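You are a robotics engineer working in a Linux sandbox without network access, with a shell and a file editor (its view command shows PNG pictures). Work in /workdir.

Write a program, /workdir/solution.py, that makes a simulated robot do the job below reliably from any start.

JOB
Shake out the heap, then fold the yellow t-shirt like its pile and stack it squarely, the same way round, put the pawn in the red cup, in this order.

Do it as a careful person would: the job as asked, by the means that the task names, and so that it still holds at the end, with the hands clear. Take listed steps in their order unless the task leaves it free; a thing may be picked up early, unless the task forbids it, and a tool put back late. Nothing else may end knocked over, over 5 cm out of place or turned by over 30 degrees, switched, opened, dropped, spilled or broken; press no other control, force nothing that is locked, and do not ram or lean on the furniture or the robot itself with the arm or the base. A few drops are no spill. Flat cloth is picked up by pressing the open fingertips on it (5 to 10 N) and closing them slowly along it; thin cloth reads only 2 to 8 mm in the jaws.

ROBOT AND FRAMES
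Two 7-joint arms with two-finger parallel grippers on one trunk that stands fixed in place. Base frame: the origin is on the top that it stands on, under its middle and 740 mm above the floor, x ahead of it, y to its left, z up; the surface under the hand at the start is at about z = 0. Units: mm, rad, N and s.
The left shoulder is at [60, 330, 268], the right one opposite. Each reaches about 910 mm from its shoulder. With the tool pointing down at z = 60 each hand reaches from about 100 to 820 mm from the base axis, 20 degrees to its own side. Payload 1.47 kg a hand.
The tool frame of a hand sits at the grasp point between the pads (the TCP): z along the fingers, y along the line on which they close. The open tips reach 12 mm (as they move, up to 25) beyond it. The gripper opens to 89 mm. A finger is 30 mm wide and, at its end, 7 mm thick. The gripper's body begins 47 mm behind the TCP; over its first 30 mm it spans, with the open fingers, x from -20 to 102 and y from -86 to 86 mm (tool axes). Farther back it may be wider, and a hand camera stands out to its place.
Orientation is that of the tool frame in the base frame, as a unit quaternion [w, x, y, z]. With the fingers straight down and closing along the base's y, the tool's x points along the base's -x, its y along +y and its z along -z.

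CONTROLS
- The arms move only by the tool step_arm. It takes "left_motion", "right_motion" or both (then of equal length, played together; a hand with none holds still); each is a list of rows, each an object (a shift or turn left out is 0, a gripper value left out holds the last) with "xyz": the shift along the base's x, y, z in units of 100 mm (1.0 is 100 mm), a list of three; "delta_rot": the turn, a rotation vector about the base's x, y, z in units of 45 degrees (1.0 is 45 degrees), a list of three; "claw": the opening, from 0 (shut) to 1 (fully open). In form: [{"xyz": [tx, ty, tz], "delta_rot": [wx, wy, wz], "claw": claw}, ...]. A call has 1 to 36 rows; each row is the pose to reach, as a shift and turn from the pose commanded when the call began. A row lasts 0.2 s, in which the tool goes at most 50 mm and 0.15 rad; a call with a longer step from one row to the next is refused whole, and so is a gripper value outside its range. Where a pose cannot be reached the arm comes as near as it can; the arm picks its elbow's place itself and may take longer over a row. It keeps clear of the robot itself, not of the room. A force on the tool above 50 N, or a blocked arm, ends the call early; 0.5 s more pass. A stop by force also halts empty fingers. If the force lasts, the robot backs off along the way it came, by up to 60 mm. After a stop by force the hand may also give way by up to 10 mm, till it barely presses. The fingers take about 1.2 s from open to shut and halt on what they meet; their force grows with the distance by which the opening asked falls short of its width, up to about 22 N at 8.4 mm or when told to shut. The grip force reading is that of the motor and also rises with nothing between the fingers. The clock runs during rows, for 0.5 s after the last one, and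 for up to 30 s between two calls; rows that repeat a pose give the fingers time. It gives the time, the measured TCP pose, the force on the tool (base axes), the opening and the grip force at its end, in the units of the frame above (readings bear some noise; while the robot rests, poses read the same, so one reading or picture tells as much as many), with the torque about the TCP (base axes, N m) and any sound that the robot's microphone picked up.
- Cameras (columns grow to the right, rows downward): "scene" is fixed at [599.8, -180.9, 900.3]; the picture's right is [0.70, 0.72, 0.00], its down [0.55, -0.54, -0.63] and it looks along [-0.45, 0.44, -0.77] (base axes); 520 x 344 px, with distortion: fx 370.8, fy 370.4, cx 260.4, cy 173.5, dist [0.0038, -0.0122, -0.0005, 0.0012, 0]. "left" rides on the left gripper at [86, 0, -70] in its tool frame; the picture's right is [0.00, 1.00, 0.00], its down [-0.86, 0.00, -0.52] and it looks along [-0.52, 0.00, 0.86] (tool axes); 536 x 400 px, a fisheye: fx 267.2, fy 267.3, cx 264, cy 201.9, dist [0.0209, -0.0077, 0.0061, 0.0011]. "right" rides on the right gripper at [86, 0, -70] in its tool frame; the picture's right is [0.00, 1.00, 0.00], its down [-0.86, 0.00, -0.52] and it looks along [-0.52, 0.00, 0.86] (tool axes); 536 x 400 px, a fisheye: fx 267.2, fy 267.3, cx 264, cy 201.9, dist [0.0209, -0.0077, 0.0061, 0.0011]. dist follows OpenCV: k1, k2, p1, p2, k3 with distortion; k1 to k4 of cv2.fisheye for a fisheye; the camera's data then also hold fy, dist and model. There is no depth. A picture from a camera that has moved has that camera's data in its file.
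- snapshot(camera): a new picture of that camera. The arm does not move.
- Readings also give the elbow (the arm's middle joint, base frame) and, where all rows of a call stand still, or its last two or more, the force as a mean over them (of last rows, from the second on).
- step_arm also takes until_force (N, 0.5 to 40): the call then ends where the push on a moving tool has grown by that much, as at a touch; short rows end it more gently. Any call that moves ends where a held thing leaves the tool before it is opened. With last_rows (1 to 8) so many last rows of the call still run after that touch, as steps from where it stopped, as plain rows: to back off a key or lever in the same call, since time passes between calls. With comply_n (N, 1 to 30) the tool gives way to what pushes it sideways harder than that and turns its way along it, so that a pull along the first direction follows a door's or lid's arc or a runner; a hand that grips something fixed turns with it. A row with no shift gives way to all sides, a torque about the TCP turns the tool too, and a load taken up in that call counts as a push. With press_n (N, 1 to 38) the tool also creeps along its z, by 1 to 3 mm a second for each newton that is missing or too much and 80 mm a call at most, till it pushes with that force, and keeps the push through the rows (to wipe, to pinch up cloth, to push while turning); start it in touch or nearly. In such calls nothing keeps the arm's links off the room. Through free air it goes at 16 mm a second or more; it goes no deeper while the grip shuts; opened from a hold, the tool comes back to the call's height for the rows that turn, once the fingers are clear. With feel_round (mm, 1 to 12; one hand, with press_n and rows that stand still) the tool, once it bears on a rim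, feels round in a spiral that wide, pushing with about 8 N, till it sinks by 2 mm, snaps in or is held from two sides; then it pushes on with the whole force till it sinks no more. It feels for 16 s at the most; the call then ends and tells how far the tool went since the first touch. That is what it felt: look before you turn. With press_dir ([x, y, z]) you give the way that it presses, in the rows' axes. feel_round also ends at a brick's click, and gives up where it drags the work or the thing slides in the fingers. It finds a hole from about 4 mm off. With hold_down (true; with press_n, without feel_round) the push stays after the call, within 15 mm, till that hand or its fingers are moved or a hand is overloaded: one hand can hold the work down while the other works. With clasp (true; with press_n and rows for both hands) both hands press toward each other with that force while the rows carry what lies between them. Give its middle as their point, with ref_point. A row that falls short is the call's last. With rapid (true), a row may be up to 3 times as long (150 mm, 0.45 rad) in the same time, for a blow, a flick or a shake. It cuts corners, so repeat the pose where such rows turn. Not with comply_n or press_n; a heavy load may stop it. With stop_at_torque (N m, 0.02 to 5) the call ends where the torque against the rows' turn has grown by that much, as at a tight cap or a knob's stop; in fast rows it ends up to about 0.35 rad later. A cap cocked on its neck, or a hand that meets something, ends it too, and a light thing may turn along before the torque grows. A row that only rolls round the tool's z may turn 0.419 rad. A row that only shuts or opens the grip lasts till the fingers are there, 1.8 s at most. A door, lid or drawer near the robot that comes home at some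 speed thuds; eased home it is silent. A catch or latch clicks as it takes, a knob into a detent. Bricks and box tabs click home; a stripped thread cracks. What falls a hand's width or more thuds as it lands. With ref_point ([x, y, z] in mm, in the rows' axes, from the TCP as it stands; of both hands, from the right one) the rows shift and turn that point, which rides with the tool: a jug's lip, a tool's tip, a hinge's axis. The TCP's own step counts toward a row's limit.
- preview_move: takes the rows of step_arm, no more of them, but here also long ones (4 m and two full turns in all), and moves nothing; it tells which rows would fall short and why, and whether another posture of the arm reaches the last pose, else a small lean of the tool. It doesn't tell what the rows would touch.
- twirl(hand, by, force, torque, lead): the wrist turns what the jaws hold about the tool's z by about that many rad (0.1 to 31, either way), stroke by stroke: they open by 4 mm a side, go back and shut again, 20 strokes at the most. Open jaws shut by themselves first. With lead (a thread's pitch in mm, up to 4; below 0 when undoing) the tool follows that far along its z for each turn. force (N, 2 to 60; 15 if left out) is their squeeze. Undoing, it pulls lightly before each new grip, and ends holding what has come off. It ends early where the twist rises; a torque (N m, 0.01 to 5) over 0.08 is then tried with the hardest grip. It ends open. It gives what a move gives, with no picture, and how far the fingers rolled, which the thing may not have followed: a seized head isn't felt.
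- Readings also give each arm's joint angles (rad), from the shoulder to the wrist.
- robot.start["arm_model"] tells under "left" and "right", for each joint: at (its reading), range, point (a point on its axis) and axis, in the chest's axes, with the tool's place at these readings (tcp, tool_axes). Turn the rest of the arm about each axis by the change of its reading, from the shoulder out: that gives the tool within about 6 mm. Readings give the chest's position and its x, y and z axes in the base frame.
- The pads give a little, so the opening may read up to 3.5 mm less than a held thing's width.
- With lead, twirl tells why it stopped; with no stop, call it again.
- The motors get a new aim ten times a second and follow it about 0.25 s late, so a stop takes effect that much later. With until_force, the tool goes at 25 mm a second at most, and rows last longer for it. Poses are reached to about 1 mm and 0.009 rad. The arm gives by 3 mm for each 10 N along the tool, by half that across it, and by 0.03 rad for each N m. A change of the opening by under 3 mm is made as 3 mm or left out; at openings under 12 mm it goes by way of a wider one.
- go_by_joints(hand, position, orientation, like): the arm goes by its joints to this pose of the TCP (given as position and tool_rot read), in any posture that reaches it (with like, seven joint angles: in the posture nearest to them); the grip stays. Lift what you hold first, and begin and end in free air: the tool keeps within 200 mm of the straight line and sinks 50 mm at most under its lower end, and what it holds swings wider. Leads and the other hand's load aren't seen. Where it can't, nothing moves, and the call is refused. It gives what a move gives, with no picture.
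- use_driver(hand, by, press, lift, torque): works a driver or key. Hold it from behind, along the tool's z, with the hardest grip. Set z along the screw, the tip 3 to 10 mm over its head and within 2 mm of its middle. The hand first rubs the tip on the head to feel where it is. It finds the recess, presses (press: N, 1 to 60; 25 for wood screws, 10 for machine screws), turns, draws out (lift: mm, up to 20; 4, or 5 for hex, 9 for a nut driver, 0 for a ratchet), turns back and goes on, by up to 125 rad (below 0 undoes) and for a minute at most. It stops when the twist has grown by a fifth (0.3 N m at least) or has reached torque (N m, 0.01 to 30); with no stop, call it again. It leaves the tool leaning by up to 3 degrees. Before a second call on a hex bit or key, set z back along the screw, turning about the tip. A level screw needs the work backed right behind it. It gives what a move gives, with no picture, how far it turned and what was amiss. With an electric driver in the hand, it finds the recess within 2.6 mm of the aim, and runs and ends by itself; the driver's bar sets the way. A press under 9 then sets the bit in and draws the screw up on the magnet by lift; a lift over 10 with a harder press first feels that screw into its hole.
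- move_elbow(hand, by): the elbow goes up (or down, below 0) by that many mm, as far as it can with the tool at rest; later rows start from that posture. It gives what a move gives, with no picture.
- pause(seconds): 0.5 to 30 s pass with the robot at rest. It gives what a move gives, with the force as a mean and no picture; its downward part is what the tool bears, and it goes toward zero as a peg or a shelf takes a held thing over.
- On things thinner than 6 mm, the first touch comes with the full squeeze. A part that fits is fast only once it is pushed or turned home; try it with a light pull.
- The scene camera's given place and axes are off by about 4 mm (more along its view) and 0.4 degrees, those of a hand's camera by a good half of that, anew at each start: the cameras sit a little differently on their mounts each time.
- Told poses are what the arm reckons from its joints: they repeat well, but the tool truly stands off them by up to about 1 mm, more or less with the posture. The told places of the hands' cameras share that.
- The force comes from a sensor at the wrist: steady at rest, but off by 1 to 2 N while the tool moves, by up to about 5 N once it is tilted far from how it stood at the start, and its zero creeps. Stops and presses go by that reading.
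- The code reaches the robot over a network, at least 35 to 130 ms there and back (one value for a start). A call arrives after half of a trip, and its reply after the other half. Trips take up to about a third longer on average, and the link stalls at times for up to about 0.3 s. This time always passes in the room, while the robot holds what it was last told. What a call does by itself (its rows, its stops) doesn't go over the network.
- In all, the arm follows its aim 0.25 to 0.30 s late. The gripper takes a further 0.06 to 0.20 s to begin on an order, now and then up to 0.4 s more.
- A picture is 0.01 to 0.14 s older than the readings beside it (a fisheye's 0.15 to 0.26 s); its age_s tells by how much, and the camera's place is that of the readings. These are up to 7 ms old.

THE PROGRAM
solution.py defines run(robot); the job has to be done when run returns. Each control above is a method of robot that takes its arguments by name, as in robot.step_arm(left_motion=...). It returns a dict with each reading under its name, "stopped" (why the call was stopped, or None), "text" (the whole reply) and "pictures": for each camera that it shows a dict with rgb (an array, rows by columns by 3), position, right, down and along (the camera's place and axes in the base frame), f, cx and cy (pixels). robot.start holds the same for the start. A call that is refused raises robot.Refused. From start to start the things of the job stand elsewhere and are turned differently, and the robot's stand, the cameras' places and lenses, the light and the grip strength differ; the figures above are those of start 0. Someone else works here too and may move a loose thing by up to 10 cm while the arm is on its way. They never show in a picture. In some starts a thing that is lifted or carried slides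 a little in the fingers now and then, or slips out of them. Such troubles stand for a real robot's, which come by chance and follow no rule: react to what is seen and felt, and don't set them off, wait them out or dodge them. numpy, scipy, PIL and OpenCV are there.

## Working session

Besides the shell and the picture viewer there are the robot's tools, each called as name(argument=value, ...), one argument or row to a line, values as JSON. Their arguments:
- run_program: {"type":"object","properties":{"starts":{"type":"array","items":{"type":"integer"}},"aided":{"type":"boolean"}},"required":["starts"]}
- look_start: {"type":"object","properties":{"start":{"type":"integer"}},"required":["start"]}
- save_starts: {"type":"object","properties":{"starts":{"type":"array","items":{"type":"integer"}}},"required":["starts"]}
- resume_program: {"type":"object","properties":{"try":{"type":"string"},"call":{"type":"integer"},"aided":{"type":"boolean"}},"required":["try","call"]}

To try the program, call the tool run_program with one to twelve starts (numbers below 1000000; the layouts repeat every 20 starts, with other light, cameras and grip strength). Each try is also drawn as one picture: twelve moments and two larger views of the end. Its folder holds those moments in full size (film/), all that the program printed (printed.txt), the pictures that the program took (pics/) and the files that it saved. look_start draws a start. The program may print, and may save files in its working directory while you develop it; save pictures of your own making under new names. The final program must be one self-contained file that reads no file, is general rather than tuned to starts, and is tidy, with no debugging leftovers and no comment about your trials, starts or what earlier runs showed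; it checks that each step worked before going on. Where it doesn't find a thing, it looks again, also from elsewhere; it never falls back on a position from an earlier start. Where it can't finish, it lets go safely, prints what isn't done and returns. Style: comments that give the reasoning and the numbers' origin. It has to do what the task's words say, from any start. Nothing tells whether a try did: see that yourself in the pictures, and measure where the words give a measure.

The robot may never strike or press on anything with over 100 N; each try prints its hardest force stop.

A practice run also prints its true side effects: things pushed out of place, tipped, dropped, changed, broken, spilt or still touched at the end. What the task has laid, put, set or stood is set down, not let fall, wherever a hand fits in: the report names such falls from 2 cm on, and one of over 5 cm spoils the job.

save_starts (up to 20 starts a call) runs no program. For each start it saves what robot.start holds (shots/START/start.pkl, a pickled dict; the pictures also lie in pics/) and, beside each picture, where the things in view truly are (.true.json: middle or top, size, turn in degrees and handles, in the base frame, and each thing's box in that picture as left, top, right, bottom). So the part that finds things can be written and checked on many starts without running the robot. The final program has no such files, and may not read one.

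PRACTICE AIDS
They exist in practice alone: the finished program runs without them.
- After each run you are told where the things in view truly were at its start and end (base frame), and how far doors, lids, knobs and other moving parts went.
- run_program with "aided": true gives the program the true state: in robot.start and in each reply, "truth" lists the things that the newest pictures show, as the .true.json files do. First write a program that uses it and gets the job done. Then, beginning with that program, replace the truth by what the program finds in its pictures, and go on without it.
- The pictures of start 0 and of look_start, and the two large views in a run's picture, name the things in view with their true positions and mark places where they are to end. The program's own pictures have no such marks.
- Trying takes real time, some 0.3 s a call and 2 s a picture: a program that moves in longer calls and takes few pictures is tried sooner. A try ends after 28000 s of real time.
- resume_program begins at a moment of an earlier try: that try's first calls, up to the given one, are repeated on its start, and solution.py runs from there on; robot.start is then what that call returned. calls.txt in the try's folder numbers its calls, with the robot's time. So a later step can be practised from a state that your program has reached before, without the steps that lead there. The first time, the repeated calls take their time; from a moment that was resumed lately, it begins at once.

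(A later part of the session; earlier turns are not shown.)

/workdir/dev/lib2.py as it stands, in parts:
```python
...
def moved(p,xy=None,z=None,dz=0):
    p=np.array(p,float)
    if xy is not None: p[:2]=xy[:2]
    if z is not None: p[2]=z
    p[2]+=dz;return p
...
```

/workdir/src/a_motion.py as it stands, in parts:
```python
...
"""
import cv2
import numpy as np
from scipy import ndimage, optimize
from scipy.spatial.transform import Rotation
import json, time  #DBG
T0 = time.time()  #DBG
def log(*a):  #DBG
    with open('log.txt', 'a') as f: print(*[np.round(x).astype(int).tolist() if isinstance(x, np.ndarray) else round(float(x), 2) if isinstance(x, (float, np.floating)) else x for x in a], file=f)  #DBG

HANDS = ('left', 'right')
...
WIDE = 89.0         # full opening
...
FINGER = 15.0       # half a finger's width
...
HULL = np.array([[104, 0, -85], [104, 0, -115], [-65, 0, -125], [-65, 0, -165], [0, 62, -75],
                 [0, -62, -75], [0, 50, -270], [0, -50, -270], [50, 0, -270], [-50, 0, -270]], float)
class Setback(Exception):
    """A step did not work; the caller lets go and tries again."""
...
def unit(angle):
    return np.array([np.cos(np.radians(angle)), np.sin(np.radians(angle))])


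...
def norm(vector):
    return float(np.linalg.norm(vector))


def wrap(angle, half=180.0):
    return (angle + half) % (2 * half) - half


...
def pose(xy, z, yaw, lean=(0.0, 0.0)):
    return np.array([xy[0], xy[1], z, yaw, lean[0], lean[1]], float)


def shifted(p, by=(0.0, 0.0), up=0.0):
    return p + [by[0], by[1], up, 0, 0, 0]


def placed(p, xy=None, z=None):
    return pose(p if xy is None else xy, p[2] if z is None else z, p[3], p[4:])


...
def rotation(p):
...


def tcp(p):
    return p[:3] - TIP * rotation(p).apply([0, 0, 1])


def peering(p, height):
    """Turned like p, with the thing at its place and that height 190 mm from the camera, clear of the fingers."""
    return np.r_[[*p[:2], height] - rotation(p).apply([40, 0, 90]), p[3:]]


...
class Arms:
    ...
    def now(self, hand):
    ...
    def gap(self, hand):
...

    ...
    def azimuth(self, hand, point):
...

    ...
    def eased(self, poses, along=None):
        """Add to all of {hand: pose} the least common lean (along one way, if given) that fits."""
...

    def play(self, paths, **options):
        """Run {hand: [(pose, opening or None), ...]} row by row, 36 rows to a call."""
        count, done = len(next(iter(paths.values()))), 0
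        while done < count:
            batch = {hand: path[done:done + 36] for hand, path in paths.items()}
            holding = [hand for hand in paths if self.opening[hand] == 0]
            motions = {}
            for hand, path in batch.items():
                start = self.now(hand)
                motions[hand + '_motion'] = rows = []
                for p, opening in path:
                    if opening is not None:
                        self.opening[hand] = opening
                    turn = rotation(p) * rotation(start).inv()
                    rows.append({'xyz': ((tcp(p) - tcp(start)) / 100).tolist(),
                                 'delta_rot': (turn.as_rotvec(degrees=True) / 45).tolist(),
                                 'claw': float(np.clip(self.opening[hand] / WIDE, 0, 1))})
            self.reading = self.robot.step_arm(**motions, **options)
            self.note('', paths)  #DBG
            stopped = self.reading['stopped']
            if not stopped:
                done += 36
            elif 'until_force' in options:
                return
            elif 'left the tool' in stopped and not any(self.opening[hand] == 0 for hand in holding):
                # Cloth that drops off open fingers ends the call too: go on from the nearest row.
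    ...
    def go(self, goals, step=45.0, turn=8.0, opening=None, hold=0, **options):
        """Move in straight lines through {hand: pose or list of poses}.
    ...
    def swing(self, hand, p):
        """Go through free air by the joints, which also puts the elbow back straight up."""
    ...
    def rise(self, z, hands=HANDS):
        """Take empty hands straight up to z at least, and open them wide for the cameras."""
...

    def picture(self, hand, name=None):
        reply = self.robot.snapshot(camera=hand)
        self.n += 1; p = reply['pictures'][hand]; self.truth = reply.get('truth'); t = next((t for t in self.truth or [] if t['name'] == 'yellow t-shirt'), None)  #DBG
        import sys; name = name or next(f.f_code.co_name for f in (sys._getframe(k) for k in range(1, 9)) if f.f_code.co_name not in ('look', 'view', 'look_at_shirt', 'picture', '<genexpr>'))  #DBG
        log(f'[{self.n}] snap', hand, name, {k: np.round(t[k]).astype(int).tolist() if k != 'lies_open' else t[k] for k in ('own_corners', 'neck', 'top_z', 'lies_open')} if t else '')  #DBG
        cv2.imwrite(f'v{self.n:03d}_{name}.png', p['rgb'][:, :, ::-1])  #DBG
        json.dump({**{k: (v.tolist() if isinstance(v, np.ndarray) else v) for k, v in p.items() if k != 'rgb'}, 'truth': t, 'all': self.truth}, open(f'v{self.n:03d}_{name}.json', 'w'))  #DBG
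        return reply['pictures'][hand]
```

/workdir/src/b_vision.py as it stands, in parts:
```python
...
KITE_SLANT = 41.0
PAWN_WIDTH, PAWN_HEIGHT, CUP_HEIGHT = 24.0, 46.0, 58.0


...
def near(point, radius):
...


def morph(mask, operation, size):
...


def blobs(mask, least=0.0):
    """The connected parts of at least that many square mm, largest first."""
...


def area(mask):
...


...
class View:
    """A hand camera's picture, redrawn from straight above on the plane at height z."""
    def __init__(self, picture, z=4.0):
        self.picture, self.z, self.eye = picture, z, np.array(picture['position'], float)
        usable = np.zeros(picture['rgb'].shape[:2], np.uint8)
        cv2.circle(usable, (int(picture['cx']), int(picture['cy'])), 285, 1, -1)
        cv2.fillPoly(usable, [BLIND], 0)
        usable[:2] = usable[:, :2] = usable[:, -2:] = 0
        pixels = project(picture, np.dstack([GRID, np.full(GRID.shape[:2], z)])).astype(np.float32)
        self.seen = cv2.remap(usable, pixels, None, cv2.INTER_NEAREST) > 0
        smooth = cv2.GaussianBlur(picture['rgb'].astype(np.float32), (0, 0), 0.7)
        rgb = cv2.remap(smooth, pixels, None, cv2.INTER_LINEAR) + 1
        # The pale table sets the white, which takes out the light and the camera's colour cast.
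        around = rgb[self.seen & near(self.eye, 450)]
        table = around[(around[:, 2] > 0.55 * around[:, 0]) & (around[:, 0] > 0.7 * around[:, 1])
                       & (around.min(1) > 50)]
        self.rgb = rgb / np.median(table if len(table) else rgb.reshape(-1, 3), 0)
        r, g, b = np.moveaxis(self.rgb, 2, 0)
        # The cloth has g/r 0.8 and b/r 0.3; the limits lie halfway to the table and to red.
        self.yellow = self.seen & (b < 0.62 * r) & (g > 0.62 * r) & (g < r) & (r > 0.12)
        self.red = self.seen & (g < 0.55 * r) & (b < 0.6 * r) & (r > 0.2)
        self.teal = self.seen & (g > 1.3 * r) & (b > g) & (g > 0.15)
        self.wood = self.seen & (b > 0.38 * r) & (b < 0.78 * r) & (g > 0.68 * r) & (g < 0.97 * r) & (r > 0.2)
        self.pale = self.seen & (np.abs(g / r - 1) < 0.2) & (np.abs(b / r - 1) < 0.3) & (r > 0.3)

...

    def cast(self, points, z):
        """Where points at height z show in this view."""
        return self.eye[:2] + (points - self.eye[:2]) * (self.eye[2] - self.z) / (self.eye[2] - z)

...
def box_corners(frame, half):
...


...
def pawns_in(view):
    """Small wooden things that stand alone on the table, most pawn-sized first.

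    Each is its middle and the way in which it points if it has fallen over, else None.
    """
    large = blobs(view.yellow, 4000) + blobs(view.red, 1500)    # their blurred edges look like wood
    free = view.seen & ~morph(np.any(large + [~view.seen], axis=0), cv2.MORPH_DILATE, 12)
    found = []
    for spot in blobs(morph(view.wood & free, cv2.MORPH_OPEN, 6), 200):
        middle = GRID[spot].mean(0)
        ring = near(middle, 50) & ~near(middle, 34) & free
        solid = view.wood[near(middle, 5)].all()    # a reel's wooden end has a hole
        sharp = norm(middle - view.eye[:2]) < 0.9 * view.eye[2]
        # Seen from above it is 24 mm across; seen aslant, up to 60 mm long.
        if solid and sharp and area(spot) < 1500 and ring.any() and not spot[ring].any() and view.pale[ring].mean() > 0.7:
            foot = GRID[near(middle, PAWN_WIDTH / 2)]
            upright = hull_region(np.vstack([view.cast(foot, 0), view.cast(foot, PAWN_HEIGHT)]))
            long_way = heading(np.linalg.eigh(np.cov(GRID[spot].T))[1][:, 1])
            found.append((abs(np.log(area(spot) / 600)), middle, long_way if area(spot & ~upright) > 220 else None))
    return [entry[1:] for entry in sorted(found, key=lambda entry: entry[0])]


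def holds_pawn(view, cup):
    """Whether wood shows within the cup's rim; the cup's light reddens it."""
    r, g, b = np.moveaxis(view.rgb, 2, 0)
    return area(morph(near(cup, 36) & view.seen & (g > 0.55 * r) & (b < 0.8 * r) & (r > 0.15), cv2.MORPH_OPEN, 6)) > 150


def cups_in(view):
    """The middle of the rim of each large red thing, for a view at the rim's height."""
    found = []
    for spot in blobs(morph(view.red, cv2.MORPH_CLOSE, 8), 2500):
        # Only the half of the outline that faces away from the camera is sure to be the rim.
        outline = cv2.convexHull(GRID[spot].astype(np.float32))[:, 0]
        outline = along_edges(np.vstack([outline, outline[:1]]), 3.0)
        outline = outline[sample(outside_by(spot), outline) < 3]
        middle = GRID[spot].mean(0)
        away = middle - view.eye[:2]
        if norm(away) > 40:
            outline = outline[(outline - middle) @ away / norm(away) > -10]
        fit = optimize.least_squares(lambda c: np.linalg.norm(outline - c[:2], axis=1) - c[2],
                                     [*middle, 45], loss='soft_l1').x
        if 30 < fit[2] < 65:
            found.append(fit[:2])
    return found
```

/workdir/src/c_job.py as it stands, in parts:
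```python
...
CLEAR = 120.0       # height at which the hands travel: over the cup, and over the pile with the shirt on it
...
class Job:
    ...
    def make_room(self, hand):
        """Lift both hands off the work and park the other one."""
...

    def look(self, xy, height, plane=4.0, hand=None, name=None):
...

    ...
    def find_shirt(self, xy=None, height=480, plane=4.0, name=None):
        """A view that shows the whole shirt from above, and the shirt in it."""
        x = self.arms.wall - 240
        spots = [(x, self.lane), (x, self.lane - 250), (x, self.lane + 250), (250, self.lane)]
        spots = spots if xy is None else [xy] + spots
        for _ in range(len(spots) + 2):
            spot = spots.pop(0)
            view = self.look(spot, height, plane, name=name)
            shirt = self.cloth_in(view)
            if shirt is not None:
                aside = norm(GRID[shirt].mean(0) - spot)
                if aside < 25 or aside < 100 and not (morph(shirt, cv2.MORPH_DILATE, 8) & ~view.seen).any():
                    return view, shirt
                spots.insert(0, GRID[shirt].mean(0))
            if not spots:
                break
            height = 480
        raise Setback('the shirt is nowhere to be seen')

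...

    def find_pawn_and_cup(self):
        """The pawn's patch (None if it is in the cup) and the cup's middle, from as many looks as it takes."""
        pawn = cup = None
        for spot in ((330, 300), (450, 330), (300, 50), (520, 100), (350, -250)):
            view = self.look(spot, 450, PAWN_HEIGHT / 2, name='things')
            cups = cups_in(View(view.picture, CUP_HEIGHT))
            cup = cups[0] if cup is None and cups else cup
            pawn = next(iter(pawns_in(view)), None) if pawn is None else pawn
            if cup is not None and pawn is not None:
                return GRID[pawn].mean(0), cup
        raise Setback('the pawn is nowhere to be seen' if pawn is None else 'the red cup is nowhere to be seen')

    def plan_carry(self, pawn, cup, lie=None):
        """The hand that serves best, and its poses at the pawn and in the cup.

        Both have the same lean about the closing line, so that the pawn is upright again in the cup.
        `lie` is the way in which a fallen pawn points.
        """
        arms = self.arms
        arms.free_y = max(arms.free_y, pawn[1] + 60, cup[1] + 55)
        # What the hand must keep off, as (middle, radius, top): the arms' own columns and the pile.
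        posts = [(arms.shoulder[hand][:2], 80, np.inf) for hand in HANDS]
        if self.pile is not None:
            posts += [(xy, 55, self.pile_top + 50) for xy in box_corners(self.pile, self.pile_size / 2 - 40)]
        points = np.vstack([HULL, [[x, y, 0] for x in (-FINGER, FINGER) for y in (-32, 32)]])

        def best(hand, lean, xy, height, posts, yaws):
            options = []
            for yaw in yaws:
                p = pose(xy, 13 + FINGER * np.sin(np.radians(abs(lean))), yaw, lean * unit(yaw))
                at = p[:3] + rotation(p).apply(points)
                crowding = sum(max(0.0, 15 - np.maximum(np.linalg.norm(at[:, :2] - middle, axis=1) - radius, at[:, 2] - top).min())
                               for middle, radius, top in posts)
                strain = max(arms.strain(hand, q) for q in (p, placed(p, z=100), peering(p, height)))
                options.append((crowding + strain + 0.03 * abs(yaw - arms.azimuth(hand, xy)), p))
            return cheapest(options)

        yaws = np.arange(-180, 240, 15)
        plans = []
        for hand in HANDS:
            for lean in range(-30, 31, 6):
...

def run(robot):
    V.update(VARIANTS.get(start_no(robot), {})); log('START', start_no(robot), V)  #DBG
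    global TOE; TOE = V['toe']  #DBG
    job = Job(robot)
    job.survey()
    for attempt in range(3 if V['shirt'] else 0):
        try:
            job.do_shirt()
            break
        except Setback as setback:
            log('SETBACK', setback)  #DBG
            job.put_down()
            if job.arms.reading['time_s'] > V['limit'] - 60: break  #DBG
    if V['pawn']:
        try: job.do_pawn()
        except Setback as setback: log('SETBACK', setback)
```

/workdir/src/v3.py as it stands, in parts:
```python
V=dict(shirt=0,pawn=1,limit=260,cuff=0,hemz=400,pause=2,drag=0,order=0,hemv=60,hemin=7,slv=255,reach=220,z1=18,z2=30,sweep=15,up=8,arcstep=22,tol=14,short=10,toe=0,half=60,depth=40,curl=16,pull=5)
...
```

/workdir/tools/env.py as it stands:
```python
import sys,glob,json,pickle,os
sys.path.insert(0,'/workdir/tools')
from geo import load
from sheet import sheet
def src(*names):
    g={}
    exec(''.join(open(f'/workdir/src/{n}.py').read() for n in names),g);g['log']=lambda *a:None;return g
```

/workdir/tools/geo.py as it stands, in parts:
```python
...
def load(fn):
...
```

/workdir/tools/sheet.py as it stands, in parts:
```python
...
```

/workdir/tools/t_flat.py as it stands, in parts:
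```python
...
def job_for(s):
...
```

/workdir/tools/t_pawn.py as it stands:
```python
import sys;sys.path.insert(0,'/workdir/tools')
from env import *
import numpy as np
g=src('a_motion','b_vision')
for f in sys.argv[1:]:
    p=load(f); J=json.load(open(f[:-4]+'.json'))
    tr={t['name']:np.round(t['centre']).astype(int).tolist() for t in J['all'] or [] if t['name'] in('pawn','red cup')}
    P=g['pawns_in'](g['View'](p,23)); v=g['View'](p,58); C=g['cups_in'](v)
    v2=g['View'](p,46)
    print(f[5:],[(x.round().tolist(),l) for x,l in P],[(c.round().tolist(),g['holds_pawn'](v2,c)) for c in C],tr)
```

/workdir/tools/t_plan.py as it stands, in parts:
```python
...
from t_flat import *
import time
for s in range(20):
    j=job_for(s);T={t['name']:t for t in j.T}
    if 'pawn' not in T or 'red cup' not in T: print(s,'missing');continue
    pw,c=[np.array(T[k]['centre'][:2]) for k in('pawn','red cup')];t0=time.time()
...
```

```bash
cd /workdir && python3 - <<'EOF'
p='src/b_vision.py'; s=open(p).read()
s=s.replace('''    for spot in blobs(morph(view.red, cv2.MORPH_CLOSE, 8), 2500):
''','''    for spot in blobs(morph(view.red, cv2.MORPH_CLOSE, 8), 2500):
        if not view.shows_all(spot):
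            continue
''')
s=s.replace('''    def cast(self, points, z):''','''    def shows_all(self, patch):
        return self.seen[morph(patch, cv2.MORPH_DILATE, 8)].all()

    def cast(self, points, z):''')
open(p,'w').write(s)
p='src/c_job.py'; s=open(p).read()
s=s.replace("not (morph(shirt, cv2.MORPH_DILATE, 8) & ~view.seen).any()","view.shows_all(shirt)")
open(p,'w').write(s)
EOF
python3 tools/t_pawn.py $(ls runs/019_start{0,16,1,9,19,10,17,3,5,14}/v*{things,peer_at,incup}.png 2>/dev/null) 2>&1 | cut -c1-200
```

```text
019_start0/v013_things.png [] [([346.0, 626.0], np.False_)] {'pawn': [217, 608, 23], 'red cup': [342, 625, 29]}
019_start0/v015_things.png [] [([345.0, 628.0], np.False_)] {'pawn': [217, 608, 23], 'red cup': [342, 625, 29]}
019_start0/v018_things.png [] [] {'pawn': [217, 608, 23], 'red cup': [342, 625, 29]}
019_start0/v021_peer_at.png [] [] {'pawn': [217, 608, 23], 'red cup': [342, 625, 29]}
019_start1/v012_things.png [([280.0, 364.0], None)] [([370.0, 283.0], np.True_)] {'pawn': [277, 366, 23], 'red cup': [367, 284, 29]}
019_start1/v015_peer_at.png [([277.0, 367.0], None)] [([369.0, 287.0], np.False_)] {'pawn': [277, 366, 23], 'red cup': [367, 284, 29]}
019_start1/v020_peer_at.png [] [([368.0, 287.0], np.False_)] {'pawn': [345, 238, 153], 'red cup': [367, 284, 29]}
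019_start1/v026_incup.png [] [([368.0, 287.0], np.True_)] {'pawn': [369, 287, 27], 'red cup': [367, 284, 29]}
019_start10/v012_things.png [([171.0, 367.0], None)] [([354.0, 344.0], np.False_)] {'pawn': [170, 366, 23], 'red cup': [354, 343, 29]}
019_start10/v015_peer_at.png [([170.0, 366.0], None)] [] {'pawn': [170, 366, 23], 'red cup': [354, 343, 29]}
019_start10/v020_peer_at.png [] [([353.0, 345.0], np.False_)] {'pawn': [331, 304, 129], 'red cup': [354, 343, 29]}
019_start10/v026_incup.png [] [([353.0, 345.0], np.True_)] {'pawn': [355, 350, 27], 'red cup': [354, 344, 29]}
019_start14/v012_things.png [([156.0, 263.0], None)] [([338.0, 360.0], np.False_)] {'pawn': [154, 262, 23], 'red cup': [336, 358, 29]}
019_start14/v015_peer_at.png [([151.0, 262.0], None)] [] {'pawn': [154, 262, 23], 'red cup': [336, 358, 29]}
019_start16/v013_things.png [] [([342.0, 577.0], np.False_)] {'pawn': [173, 604, 23], 'red cup': [342, 578, 29]}
019_start16/v015_things.png [] [([346.0, 576.0], np.False_)] {'pawn': [173, 604, 23], 'red cup': [342, 578, 29]}
019_start16/v018_things.png [] [] {'pawn': [173, 604, 23], 'red cup': [342, 578, 29]}
019_start16/v021_peer_at.png [] [] {'pawn': [173, 604, 23], 'red cup': [342, 578, 29]}
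019_start17/v010_things.png [([180.0, 284.0], None)] [([354.0, 316.0], np.True_)] {'pawn': [184, 282, 23], 'red cup': [357, 314, 29]}
019_start17/v013_peer_at.png [([184.0, 286.0], None)] [([352.0, 319.0], np.False_)] {'pawn': [184, 282, 23], 'red cup': [357, 314, 29]}
019_start17/v018_peer_at.png [] [([361.0, 316.0], np.True_)] {'pawn': [328, 270, 152], 'red cup': [357, 314, 29]}
019_start17/v024_incup.png [] [([361.0, 317.0], np.True_)] {'pawn': [360, 313, 27], 'red cup': [357, 314, 29]}
019_start19/v012_things.png [([171.0, 216.0], None)] [([287.0, 239.0], np.True_)] {'pawn': [171, 217, 23], 'red cup': [288, 240, 29]}
019_start19/v015_peer_at.png [([167.0, 214.0], None)] [] {'pawn': [171, 217, 23], 'red cup': [288, 240, 29]}
019_start19/v020_peer_at.png [] [([288.0, 239.0], np.False_)] {'pawn': [279, 204, 158], 'red cup': [288, 240, 29]}
019_start19/v026_incup.png [] [([287.0, 239.0], np.True_)] {'pawn': [290, 243, 27], 'red cup': [288, 240, 29]}
019_start3/v011_things.png [([211.0, 422.0], None)] [([337.0, 451.0], np.False_)] {'pawn': [210, 421, 23], 'red cup': [336, 450, 29]}
019_start3/v013_peer_at.png [([210.0, 421.0], None)] [] {'pawn': [210, 421, 23], 'red cup': [336, 450, 29]}
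019_start3/v018_peer_at.png [([376.0, 482.0], None)] [([338.0, 450.0], np.False_)] {'pawn': [327, 453, 161], 'red cup': [336, 450, 29]}
019_start3/v024_incup.png [([375.0, 484.0], None)] [([337.0, 450.0], np.True_)] {'pawn': [333, 451, 27], 'red cup': [336, 450, 29]}
019_start5/v012_things.png [([158.0, 267.0], None)] [([325.0, 272.0], np.True_)] {'pawn': [157, 268, 23], 'red cup': [321, 273, 29]}
019_start5/v015_peer_at.png [([154.0, 270.0], None)] [] {'pawn': [157, 268, 23], 'red cup': [321, 273, 29]}
019_start9/v011_things.png [([189.0, 428.0], None)] [([321.0, 419.0], np.False_)] {'pawn': [186, 430, 23], 'red cup': [319, 421, 29]}
019_start9/v014_peer_at.png [([186.0, 430.0], None)] [] {'pawn': [186, 430, 23], 'red cup': [319, 421, 29]}
019_start9/v019_peer_at.png [] [([317.0, 420.0], np.False_)] {'pawn': [302, 349, 128], 'red cup': [319, 421, 29]}
019_start9/v025_incup.png [] [([316.0, 420.0], np.True_)] {'pawn': [320, 427, 27], 'red cup': [319, 421, 29]}
```

```bash
cd /workdir && cat > /tmp/c.py <<'EOF'
import sys;sys.path.insert(0,'/workdir/tools')
from env import *
import numpy as np,cv2
g=src('a_motion','b_vision')
ims=[]
for f in sys.argv[1:]:
    p=load(f); v=g['View'](p,46); C=g['cups_in'](g['View'](p,58))[0]
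    i,j=g['cells'](C).astype(int)
    c=np.clip(v.rgb[i-35:i+35,j-35:j+35]*200,0,255).astype(np.uint8)[::-1,::-1,::-1]
    ims.append(cv2.resize(c,(280,280),interpolation=cv2.INTER_NEAREST))
    print(f[5:],np.round(v.rgb[i,j],2),np.round(v.rgb[i+10,j],2),np.round(v.rgb[i,j+10],2))
cv2.imwrite('/tmp/s.png',np.vstack([np.hstack(ims[:5]),np.hstack(ims[5:])]))
EOF
python3 /tmp/c.py runs/019_start{1/v012_things,17/v010_things,17/v018_peer_at,19/v012_things,3/v018_peer_at,1/v026_incup,17/v024_incup,19/v026_incup,3/v024_incup,9/v025_incup}.png
```

```text
019_start1/v012_things.png [0.85 0.49 0.55] [0.75 0.43 0.48] [0.79 0.43 0.48]
019_start17/v010_things.png [0.7  0.35 0.4 ] [0.61 0.32 0.36] [0.62 0.3  0.34]
019_start17/v018_peer_at.png [0.46 0.17 0.17] [0.46 0.25 0.26] [0.47 0.2  0.2 ]
019_start19/v012_things.png [0.88 0.56 0.64] [0.87 0.61 0.68] [0.86 0.56 0.62]
019_start3/v018_peer_at.png [0.65 0.22 0.22] [0.71 0.24 0.25] [0.47 0.06 0.04]
019_start1/v026_incup.png [0.74 0.59 0.44] [0.33 0.17 0.18] [0.22 0.05 0.05]
019_start17/v024_incup.png [0.77 0.63 0.45] [0.31 0.15 0.15] [0.28 0.11 0.11]
019_start19/v026_incup.png [0.73 0.58 0.43] [0.32 0.16 0.18] [0.23 0.06 0.05]
019_start3/v024_incup.png [1.06 0.97 0.78] [0.33 0.11 0.06] [0.33 0.04 0.03]
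019_start9/v025_incup.png [0.87 0.75 0.56] [0.5  0.24 0.25] [0.33 0.1  0.09]
```

View /tmp/s.png

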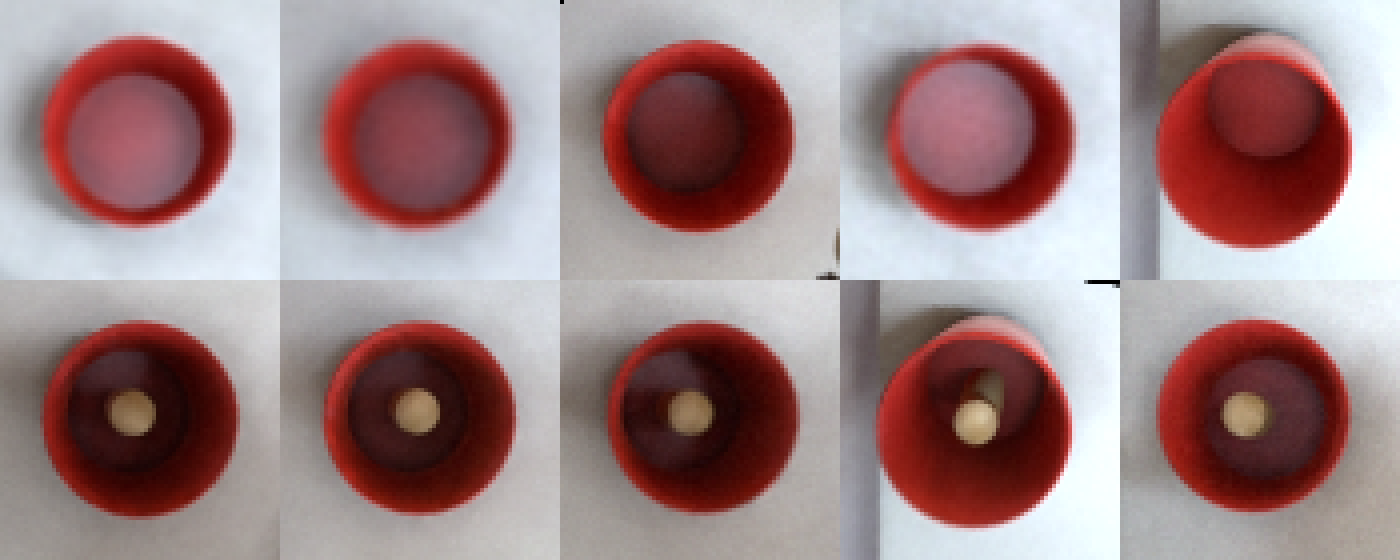

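```bash
cd /workdir && python3 - <<'EOF'
p='src/b_vision.py'; s=open(p).read()
s=s.replace("self.wood = self.seen & (b > 0.38 * r) & (b < 0.78 * r) & (g > 0.68 * r) & (g < 0.97 * r) & (r > 0.2)",
"self.wood = self.seen & (b > 0.38 * r) & (b < 0.78 * r) & (b < 0.88 * g) & (g > 0.65 * r) & (g < 0.97 * r) & (r > 0.2)")
a=s.index('def holds_pawn'); b=s.index('def cups_in')
s=s[:a]+'''def holds_pawn(view, cup):
    return area(morph(view.wood & near(cup, 38), cv2.MORPH_OPEN, 6)) > 120


'''+s[b:]
open(p,'w').write(s)

p='src/a_motion.py'; s=open(p).read()
s=s.replace("import cv2\nimport numpy","import time\n\nimport cv2\nimport numpy").replace("import json, time  #DBG","import json  #DBG")
s=s.replace('''        reply = self.robot.snapshot(camera=hand)
''','''        time.sleep(0.3)     # a picture is up to 0.26 s old, and has to show the arm at rest
        reply = self.robot.snapshot(camera=hand)
''')
s=s.replace('''                start = self.now(hand)
                motions[hand + '_motion'] = rows = []
                for p, opening in path:
                    if opening is not None:
                        self.opening[hand] = opening
                    turn = rotation(p) * rotation(start).inv()
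                    rows.append({'xyz': ((tcp(p) - tcp(start)) / 100).tolist(),
                                 'delta_rot': (turn.as_rotvec(degrees=True) / 45).tolist(),
                                 'claw': float(np.clip(self.opening[hand] / WIDE, 0, 1))})
''','''                motions[hand + '_motion'] = rows = []
                for p, opening in path:
                    if opening is not None:
                        self.opening[hand] = opening
                    rows.append(self.row(hand, p))
''')
s=s.replace('''    def play(self, paths, **options):''','''    def row(self, hand, p):
        start = self.now(hand)
        turn = rotation(p) * rotation(start).inv()
        return {'xyz': ((tcp(p) - tcp(start)) / 100).tolist(),
                'delta_rot': (turn.as_rotvec(degrees=True) / 45).tolist(),
                'claw': float(np.clip(self.opening[hand] / WIDE, 0, 1))}

    def reaches(self, hand, poses):
        """Whether the robot itself finds the way through these poses clear of its own parts."""
        reply = self.robot.preview_move(**{hand + '_motion': [self.row(hand, p) for p in poses]})
        self.n += 1; log(f'[{self.n}] preview', reply['text'][:130])  #DBG
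        return 'fall short' not in reply['text']

    def play(self, paths, **options):''')
s=s.replace('''def peering(p, height):''','''def backed(p, by):
    """Drawn back along the fingers."""
    return np.r_[p[:3] - rotation(p).apply([0, 0, by]), p[3:]]


def peering(p, height):''')
open(p,'w').write(s)

p='src/c_job.py'; s=open(p).read()
s=s.replace("PAWN_WIDTH, PAWN_HEIGHT, CUP_HEIGHT = 24.0, 46.0, 58.0\n","")
a=s.index('    def find_pawn_and_cup'); b=s.index('def run(robot)')
s=s[:a]+'''    def find_pawn_and_cup(self):
        """The pawn as pawns_in gives it (None if it is in the cup) and the cup's middle."""
        pawn = cup = None
        spots = [(330, 300), (450, 330), (300, 50), (520, 100), (350, -250), (350, -500)]
        while spots:
            spot = spots.pop(0)
            view = self.look(spot, 450, PAWN_HEIGHT / 2, name='things')
            pawn = pawn or next(iter(pawns_in(view)), None)
            for middle in cups_in(View(view.picture, CUP_HEIGHT)):
                if norm(middle - view.eye[:2]) < 130 and holds_pawn(View(view.picture, PAWN_HEIGHT), middle):
                    return None, middle
                if cup is None:
                    # The pawn may be in it, or near it.
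                    self.arms.free_y = max(self.arms.free_y, middle[1] + 55)
                    spots[:0] = [middle - (50, 30), middle - (170, 30)]
                    cup = middle
            if cup is not None and pawn is not None:
                return pawn, cup
        raise Setback('the red cup is nowhere to be seen' if cup is None else 'the pawn is nowhere to be seen')

    def plan_carry(self, pawn, lie, cup):
        """Ways to do it, the easiest first: a hand, and its poses at the pawn and in the cup.

        Both have the same lean about the closing line, so that the pawn stands in the cup as it did before.
        """
        arms = self.arms
        arms.free_y = max(arms.free_y, pawn[1] + 60, cup[1] + 55)
        # What the hand must keep off, as (middle, radius, bottom, top): the arms' columns and shoulders, and the pile.
        posts = [(arms.shoulder[hand][:2], *size) for hand in HANDS for size in ((75, 0, 999), (100, 150, 999))]
        if self.pile is not None:
            posts += [(xy, 55, 0, self.pile_top + 50) for xy in box_corners(self.pile, self.pile_size / 2 - 40)]
        points = np.vstack([HULL, [[x, y, 0] for x in (-FINGER, FINGER) for y in (-32, 32)]])
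        low = 13 if lie is None else 4

        def ranked(hand, lean, xy, height, posts, yaws):
            options = []
            for yaw in yaws:
                p = pose(xy, low + FINGER * np.sin(np.radians(abs(lean))), yaw, lean * unit(yaw))
                at = p[:3] + rotation(p).apply(points)
                gaps = [np.max([np.linalg.norm(at[:, :2] - middle, axis=1) - radius, bottom - at[:, 2], at[:, 2] - top], 0).min()
                        for middle, radius, bottom, top in posts]
                strain = max(arms.strain(hand, q) for q in (p, backed(p, 110), peering(p, height)))
                options.append((np.maximum(0, 15 - np.array(gaps)).sum() + strain + 0.03 * abs(yaw - arms.azimuth(hand, xy)), p))
            return sorted(options, key=lambda option: option[0])

        yaws = np.arange(-180, 240, 15)
        plans = []
        for hand in HANDS:
            for lean in range(-30, 31, 6):
                put = ranked(hand, lean, cup, CUP_HEIGHT, posts, yaws)[0]
                takes = ranked(hand, lean, pawn, PAWN_HEIGHT / 2, posts + [(cup, 46, 0, CUP_HEIGHT)],
                               yaws if lie is None else wrap(lie) + np.array([-180, 0, 180]))
                plans += [(cost + put[0] + abs(lean), hand, take, put[1]) for cost, take in takes[:4:2]]
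        for plan in sorted(plans, key=lambda plan: plan[0])[:3]: log('plan', *plan)  #DBG
        return [plan[1:] for plan in sorted(plans, key=lambda plan: plan[0])]

    def peer_at(self, hand, p, height, detect):
        """Bring the hand close to the thing at p and return where it stands now; it may have been moved."""
        for _ in range(3):
            self.arms.swing(hand, peering(p, height))
            found = [xy for xy in detect(View(self.arms.picture(hand), height)) if norm(xy - p[:2]) < 130]
            log('peer', p[:2], *found, [(t['name'], t['centre'][:2]) for t in self.arms.truth or [] if t['name'] in ('pawn', 'red cup')])  #DBG
            if not found:
                break
            xy = min(found, key=lambda xy: norm(xy - p[:2]))
            if norm(xy - p[:2]) < 20:
                return xy
            p = placed(p, xy)
        raise Setback('the pawn or the cup is not where it was seen')

    def take_pawn(self, pawn, lie, cup):
        """Grip the pawn and lift it; returns the hand, and its poses at the pawn and in the cup."""
        arms = self.arms
        for hand, take, put in self.plan_carry(pawn, lie, cup)[:12]:
            self.make_room(hand)
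            # The pawn may stand close to the robot, so the way down is tried out first, from nearby.
            arms.swing(hand, arms.eased({hand: pose(pawn + 150 * unit(-20 * (hand == 'right')), 200, take[3])})[hand])
            if arms.reaches(hand, [peering(take, PAWN_HEIGHT / 2), backed(take, 60), take, backed(take, 110)]):
                break
        else:
            raise Setback('the pawn is out of reach')
        take = placed(take, self.peer_at(hand, take, PAWN_HEIGHT / 2, lambda view: [xy for xy, _ in pawns_in(view)]))
        arms.go({hand: [backed(take, 60), take]}, step=[30, 15], opening=50)
        if norm(arms.now(hand)[:3] - take[:3]) > 8:
            raise Setback('the pawn is out of reach')
        arms.go({hand: take}, opening=0, hold=1)
        if abs(arms.gap(hand) - PAWN_WIDTH) > 8:
            raise Setback('the pawn is not in the jaws')
        arms.go({hand: [shifted(take, up=15), backed(take, 110)]}, step=[10, 30])
        return hand, take, put

    def set_pawn(self, hand, p):
        """Lower the pawn until it touches and let go; tell whether that was about as low as p."""
        arms = self.arms
        arms.go({hand: [placed(p, z=max(110, arms.now(hand)[2] - 30)), placed(p, z=CUP_HEIGHT + 35)]}, step=[30, 15])
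        arms.go({hand: shifted(p, up=-4)}, step=5, until_force=5)
        log('down', arms.now(hand)[2] - p[2])  #DBG
        # The cup's floor is 4 mm thick and the pawn may have slid; the rim would stop it 45 mm higher.
        down = arms.now(hand)[2] < p[2] + 28
        if down:
            arms.go({hand: arms.now(hand)}, opening=PAWN_WIDTH + 10, hold=2)
        arms.go({hand: placed(arms.now(hand), z=110)}, step=20)
        return down

    def do_pawn(self):
        arms = self.arms
        pawn, cup = self.find_pawn_and_cup()
        log('things', pawn, cup)  #DBG
        if pawn is None:
            return
        hand, take, put = self.take_pawn(*pawn, cup)
        try:
            for _ in range(3):
                put = placed(put, self.peer_at(hand, put, CUP_HEIGHT, cups_in))
                if arms.gap(hand) < 8:
                    raise Setback('the pawn slipped out of the fingers')
                # Leaning fingers need more of the cup's width on one side.
                if self.set_pawn(hand, shifted(put, 0.3 * put[4:])):
                    break
            else:
                raise Setback('the pawn does not go into the cup')
        except Setback:
            if arms.opening[hand] == 0 and arms.gap(hand) > 8:
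                arms.swing(hand, backed(take, 110))
                self.set_pawn(hand, take)
            raise
        arms.go({hand: peering(put, CUP_HEIGHT)}, opening=WIDE)
        picture = arms.picture(hand, 'incup')
        if not any(holds_pawn(View(picture, PAWN_HEIGHT), middle) for middle in cups_in(View(picture, CUP_HEIGHT))):
            raise Setback('the pawn is not in the cup')


'''+s[b:]
s=s.replace('''    if V['pawn']:
        try: job.do_pawn()
        except Setback as setback: log('SETBACK', setback)''','''    for attempt in range(3 if V['pawn'] else 0):
        try:
            job.do_pawn()
            log('PAWN DONE')
            break
        except Setback as setback:
            log('SETBACK', setback)
            job.arms.rise(CLEAR)''')
open(p,'w').write(s)
EOF
python3 tools/t_pawn.py $(ls runs/019_start{0,1,9,19,17,3}/v*{things,peer_at,incup}.png 2>/dev/null) 2>&1 | cut -c1-150; cat tools/t_plan.py
```

```text
019_start0/v013_things.png [] [([346.0, 626.0], np.False_)] {'pawn': [217, 608, 23], 'red cup': [342, 625, 29]}
019_start0/v015_things.png [] [([345.0, 628.0], np.False_)] {'pawn': [217, 608, 23], 'red cup': [342, 625, 29]}
019_start0/v018_things.png [] [] {'pawn': [217, 608, 23], 'red cup': [342, 625, 29]}
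019_start0/v021_peer_at.png [] [] {'pawn': [217, 608, 23], 'red cup': [342, 625, 29]}
019_start1/v012_things.png [([280.0, 364.0], None)] [([370.0, 283.0], np.False_)] {'pawn': [277, 366, 23], 'red cup': [367, 284, 29]}
019_start1/v015_peer_at.png [([277.0, 367.0], None)] [([369.0, 287.0], np.False_)] {'pawn': [277, 366, 23], 'red cup': [367, 284, 29]}
019_start1/v020_peer_at.png [] [([368.0, 287.0], np.False_)] {'pawn': [345, 238, 153], 'red cup': [367, 284, 29]}
019_start1/v026_incup.png [] [([368.0, 287.0], np.True_)] {'pawn': [369, 287, 27], 'red cup': [367, 284, 29]}
019_start17/v010_things.png [([180.0, 284.0], None)] [([354.0, 316.0], np.False_)] {'pawn': [184, 282, 23], 'red cup': [357, 314, 29]}
019_start17/v013_peer_at.png [([184.0, 286.0], None)] [([352.0, 319.0], np.False_)] {'pawn': [184, 282, 23], 'red cup': [357, 314, 29]}
019_start17/v018_peer_at.png [] [([361.0, 316.0], np.False_)] {'pawn': [328, 270, 152], 'red cup': [357, 314, 29]}
019_start17/v024_incup.png [] [([361.0, 317.0], np.True_)] {'pawn': [360, 313, 27], 'red cup': [357, 314, 29]}
019_start19/v012_things.png [([171.0, 216.0], None)] [([287.0, 239.0], np.False_)] {'pawn': [171, 217, 23], 'red cup': [288, 240, 29]}
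019_start19/v015_peer_at.png [([167.0, 214.0], None)] [] {'pawn': [171, 217, 23], 'red cup': [288, 240, 29]}
019_start19/v020_peer_at.png [] [([288.0, 239.0], np.False_)] {'pawn': [279, 204, 158], 'red cup': [288, 240, 29]}
019_start19/v026_incup.png [] [([287.0, 239.0], np.True_)] {'pawn': [290, 243, 27], 'red cup': [288, 240, 29]}
019_start3/v011_things.png [([211.0, 422.0], None)] [([337.0, 451.0], np.False_)] {'pawn': [210, 421, 23], 'red cup': [336, 450, 29]}
019_start3/v013_peer_at.png [([210.0, 421.0], None)] [] {'pawn': [210, 421, 23], 'red cup': [336, 450, 29]}
019_start3/v018_peer_at.png [] [([338.0, 450.0], np.False_)] {'pawn': [327, 453, 161], 'red cup': [336, 450, 29]}
019_start3/v024_incup.png [([377.0, 480.0], None)] [([337.0, 450.0], np.True_)] {'pawn': [333, 451, 27], 'red cup': [336, 450, 29]}
019_start9/v011_things.png [([189.0, 428.0], None)] [([321.0, 419.0], np.False_)] {'pawn': [186, 430, 23], 'red cup': [319, 421, 29]}
019_start9/v014_peer_at.png [([186.0, 430.0], None)] [] {'pawn': [186, 430, 23], 'red cup': [319, 421, 29]}
019_start9/v019_peer_at.png [] [([317.0, 420.0], np.False_)] {'pawn': [302, 349, 128], 'red cup': [319, 421, 29]}
019_start9/v025_incup.png [] [([316.0, 420.0], np.True_)] {'pawn': [320, 427, 27], 'red cup': [319, 421, 29]}
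import sys;sys.path.insert(0,'/workdir/tools')
from t_flat import *
import time
for s in range(20):
    j=job_for(s);T={t['name']:t for t in j.T}
    if 'pawn' not in T or 'red cup' not in T: print(s,'missing');continue
    pw,c=[np.array(T[k]['centre'][:2]) for k in('pawn','red cup')];t0=time.time()
    h,a,b=j.plan_carry(pw,c)
    print(s,h,a.round().astype(int),b.round().astype(int),[round(j.arms.strain(h,q)) for q in (a,peering(a,23),b,peering(b,58))],round(time.time()-t0,1))
print(j.arms.strain('left',PARK['left']), j.arms.vantage('left',(330,300),450).round())
```

```bash
cd /workdir && python3 - <<'EOF'
p='src/b_vision.py'; s=open(p).read()
s=s.replace('''    large = blobs(view.yellow, 4000) + blobs(view.red, 1500)    # their blurred edges look like wood
    free = view.seen & ~morph(np.any(large + [~view.seen], axis=0), cv2.MORPH_DILATE, 12)
''','''    # The blurred edge of yellow cloth and the sheen on a red wall look like wood.
    large = blobs(view.yellow, 4000) + [morph(spot, cv2.MORPH_DILATE, 20) for spot in blobs(view.red, 1500)]
    free = ~morph(np.any(large + [~view.seen], axis=0), cv2.MORPH_DILATE, 12)
''')
open(p,'w').write(s)
EOF
cat > tools/t_plan.py <<'EOF'
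import sys;sys.path.insert(0,'/workdir/tools')
from t_flat import *
import time
for s in range(20):
    j=job_for(s);T={t['name']:t for t in j.T}
    if 'pawn' not in T or 'red cup' not in T: print(s,'missing');continue
    pw,c=[np.array(T[k]['centre'][:2]) for k in('pawn','red cup')];t0=time.time()
    P=j.plan_carry(pw,None,c)
    print(s,pw,*[f"{h[0]} yaw{a[3]:.0f} lean{a[4:]@np.array([np.cos(np.radians(a[3])),np.sin(np.radians(a[3]))]):.0f} put{b[3]:.0f} |" for h,a,b in P[:4]],round(time.time()-t0,1))
EOF
python3 tools/t_plan.py; python3 tools/mk.py src/a_motion.py src/b_vision.py src/v3.py src/c_job.py
```

```text
0 [217. 608.] l yaw45 lean0 put30 | l yaw15 lean0 put30 | l yaw45 lean6 put30 | l yaw15 lean6 put30 | 0.6
1 [277. 366.] r yaw60 lean6 put60 | r yaw30 lean6 put60 | r yaw75 lean12 put60 | r yaw90 lean12 put60 | 0.5
2 [201. 314.] r yaw45 lean-6 put60 | r yaw105 lean6 put60 | r yaw45 lean0 put60 | r yaw-60 lean-6 put60 | 0.6
3 [210. 421.] l yaw15 lean-18 put-15 | l yaw-15 lean-24 put-15 | l yaw-15 lean-18 put-15 | r yaw105 lean30 put75 | 0.6
4 [201. 392.] r yaw135 lean12 put75 | r yaw120 lean18 put75 | r yaw150 lean18 put75 | r yaw105 lean24 put75 | 0.6
5 [157. 268.] r yaw195 lean6 put60 | r yaw105 lean6 put60 | r yaw75 lean18 put60 | r yaw-30 lean-30 put-30 | 0.6
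6 [183. 604.] l yaw45 lean0 put30 | l yaw15 lean0 put30 | l yaw45 lean6 put30 | l yaw30 lean-6 put30 | 0.6
7 [175. 244.] r yaw75 lean6 put75 | r yaw210 lean6 put75 | r yaw75 lean12 put75 | r yaw60 lean12 put75 | 0.6
8 [161. 214.] r yaw90 lean18 put75 | r yaw90 lean12 put45 | r yaw75 lean6 put45 | r yaw45 lean-18 put-75 | 0.6
9 [186. 430.] r yaw120 lean24 put75 | r yaw120 lean18 put75 | r yaw120 lean30 put75 | r yaw135 lean30 put75 | 0.6
10 [170. 366.] r yaw150 lean6 put60 | r yaw135 lean12 put60 | l yaw0 lean-30 put0 | r yaw120 lean18 put60 | 0.6
11 [194. 232.] r yaw75 lean0 put60 | r yaw60 lean0 put60 | r yaw75 lean6 put60 | r yaw60 lean6 put60 | 0.6
12 [220. 234.] r yaw75 lean0 put60 | r yaw105 lean0 put60 | r yaw90 lean6 put60 | r yaw75 lean-6 put150 | 0.6
13 [186. 369.] r yaw135 lean6 put60 | r yaw135 lean12 put60 | r yaw-45 lean-12 put-15 | r yaw135 lean18 put60 | 0.6
14 [154. 262.] r yaw90 lean6 put75 | r yaw75 lean12 put75 | r yaw75 lean18 put75 | r yaw90 lean12 put75 | 0.6
15 [294. 263.] r yaw75 lean6 put75 | r yaw90 lean6 put75 | r yaw75 lean12 put75 | r yaw60 lean12 put75 | 0.6
16 [173. 604.] l yaw45 lean0 put45 | l yaw15 lean0 put45 | l yaw45 lean6 put45 | l yaw30 lean-6 put45 | 0.6
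17 [184. 282.] r yaw105 lean6 put60 | r yaw90 lean12 put60 | r yaw45 lean-12 put-60 | r yaw120 lean6 put60 | 0.6
18 [196. 256.] r yaw105 lean0 put60 | r yaw75 lean6 put60 | r yaw120 lean0 put60 | r yaw105 lean6 put60 | 0.6
19 [171. 217.] r yaw75 lean0 put75 | r yaw15 lean0 put75 | r yaw75 lean6 put75 | r yaw30 lean-6 put75 | 0.6
```

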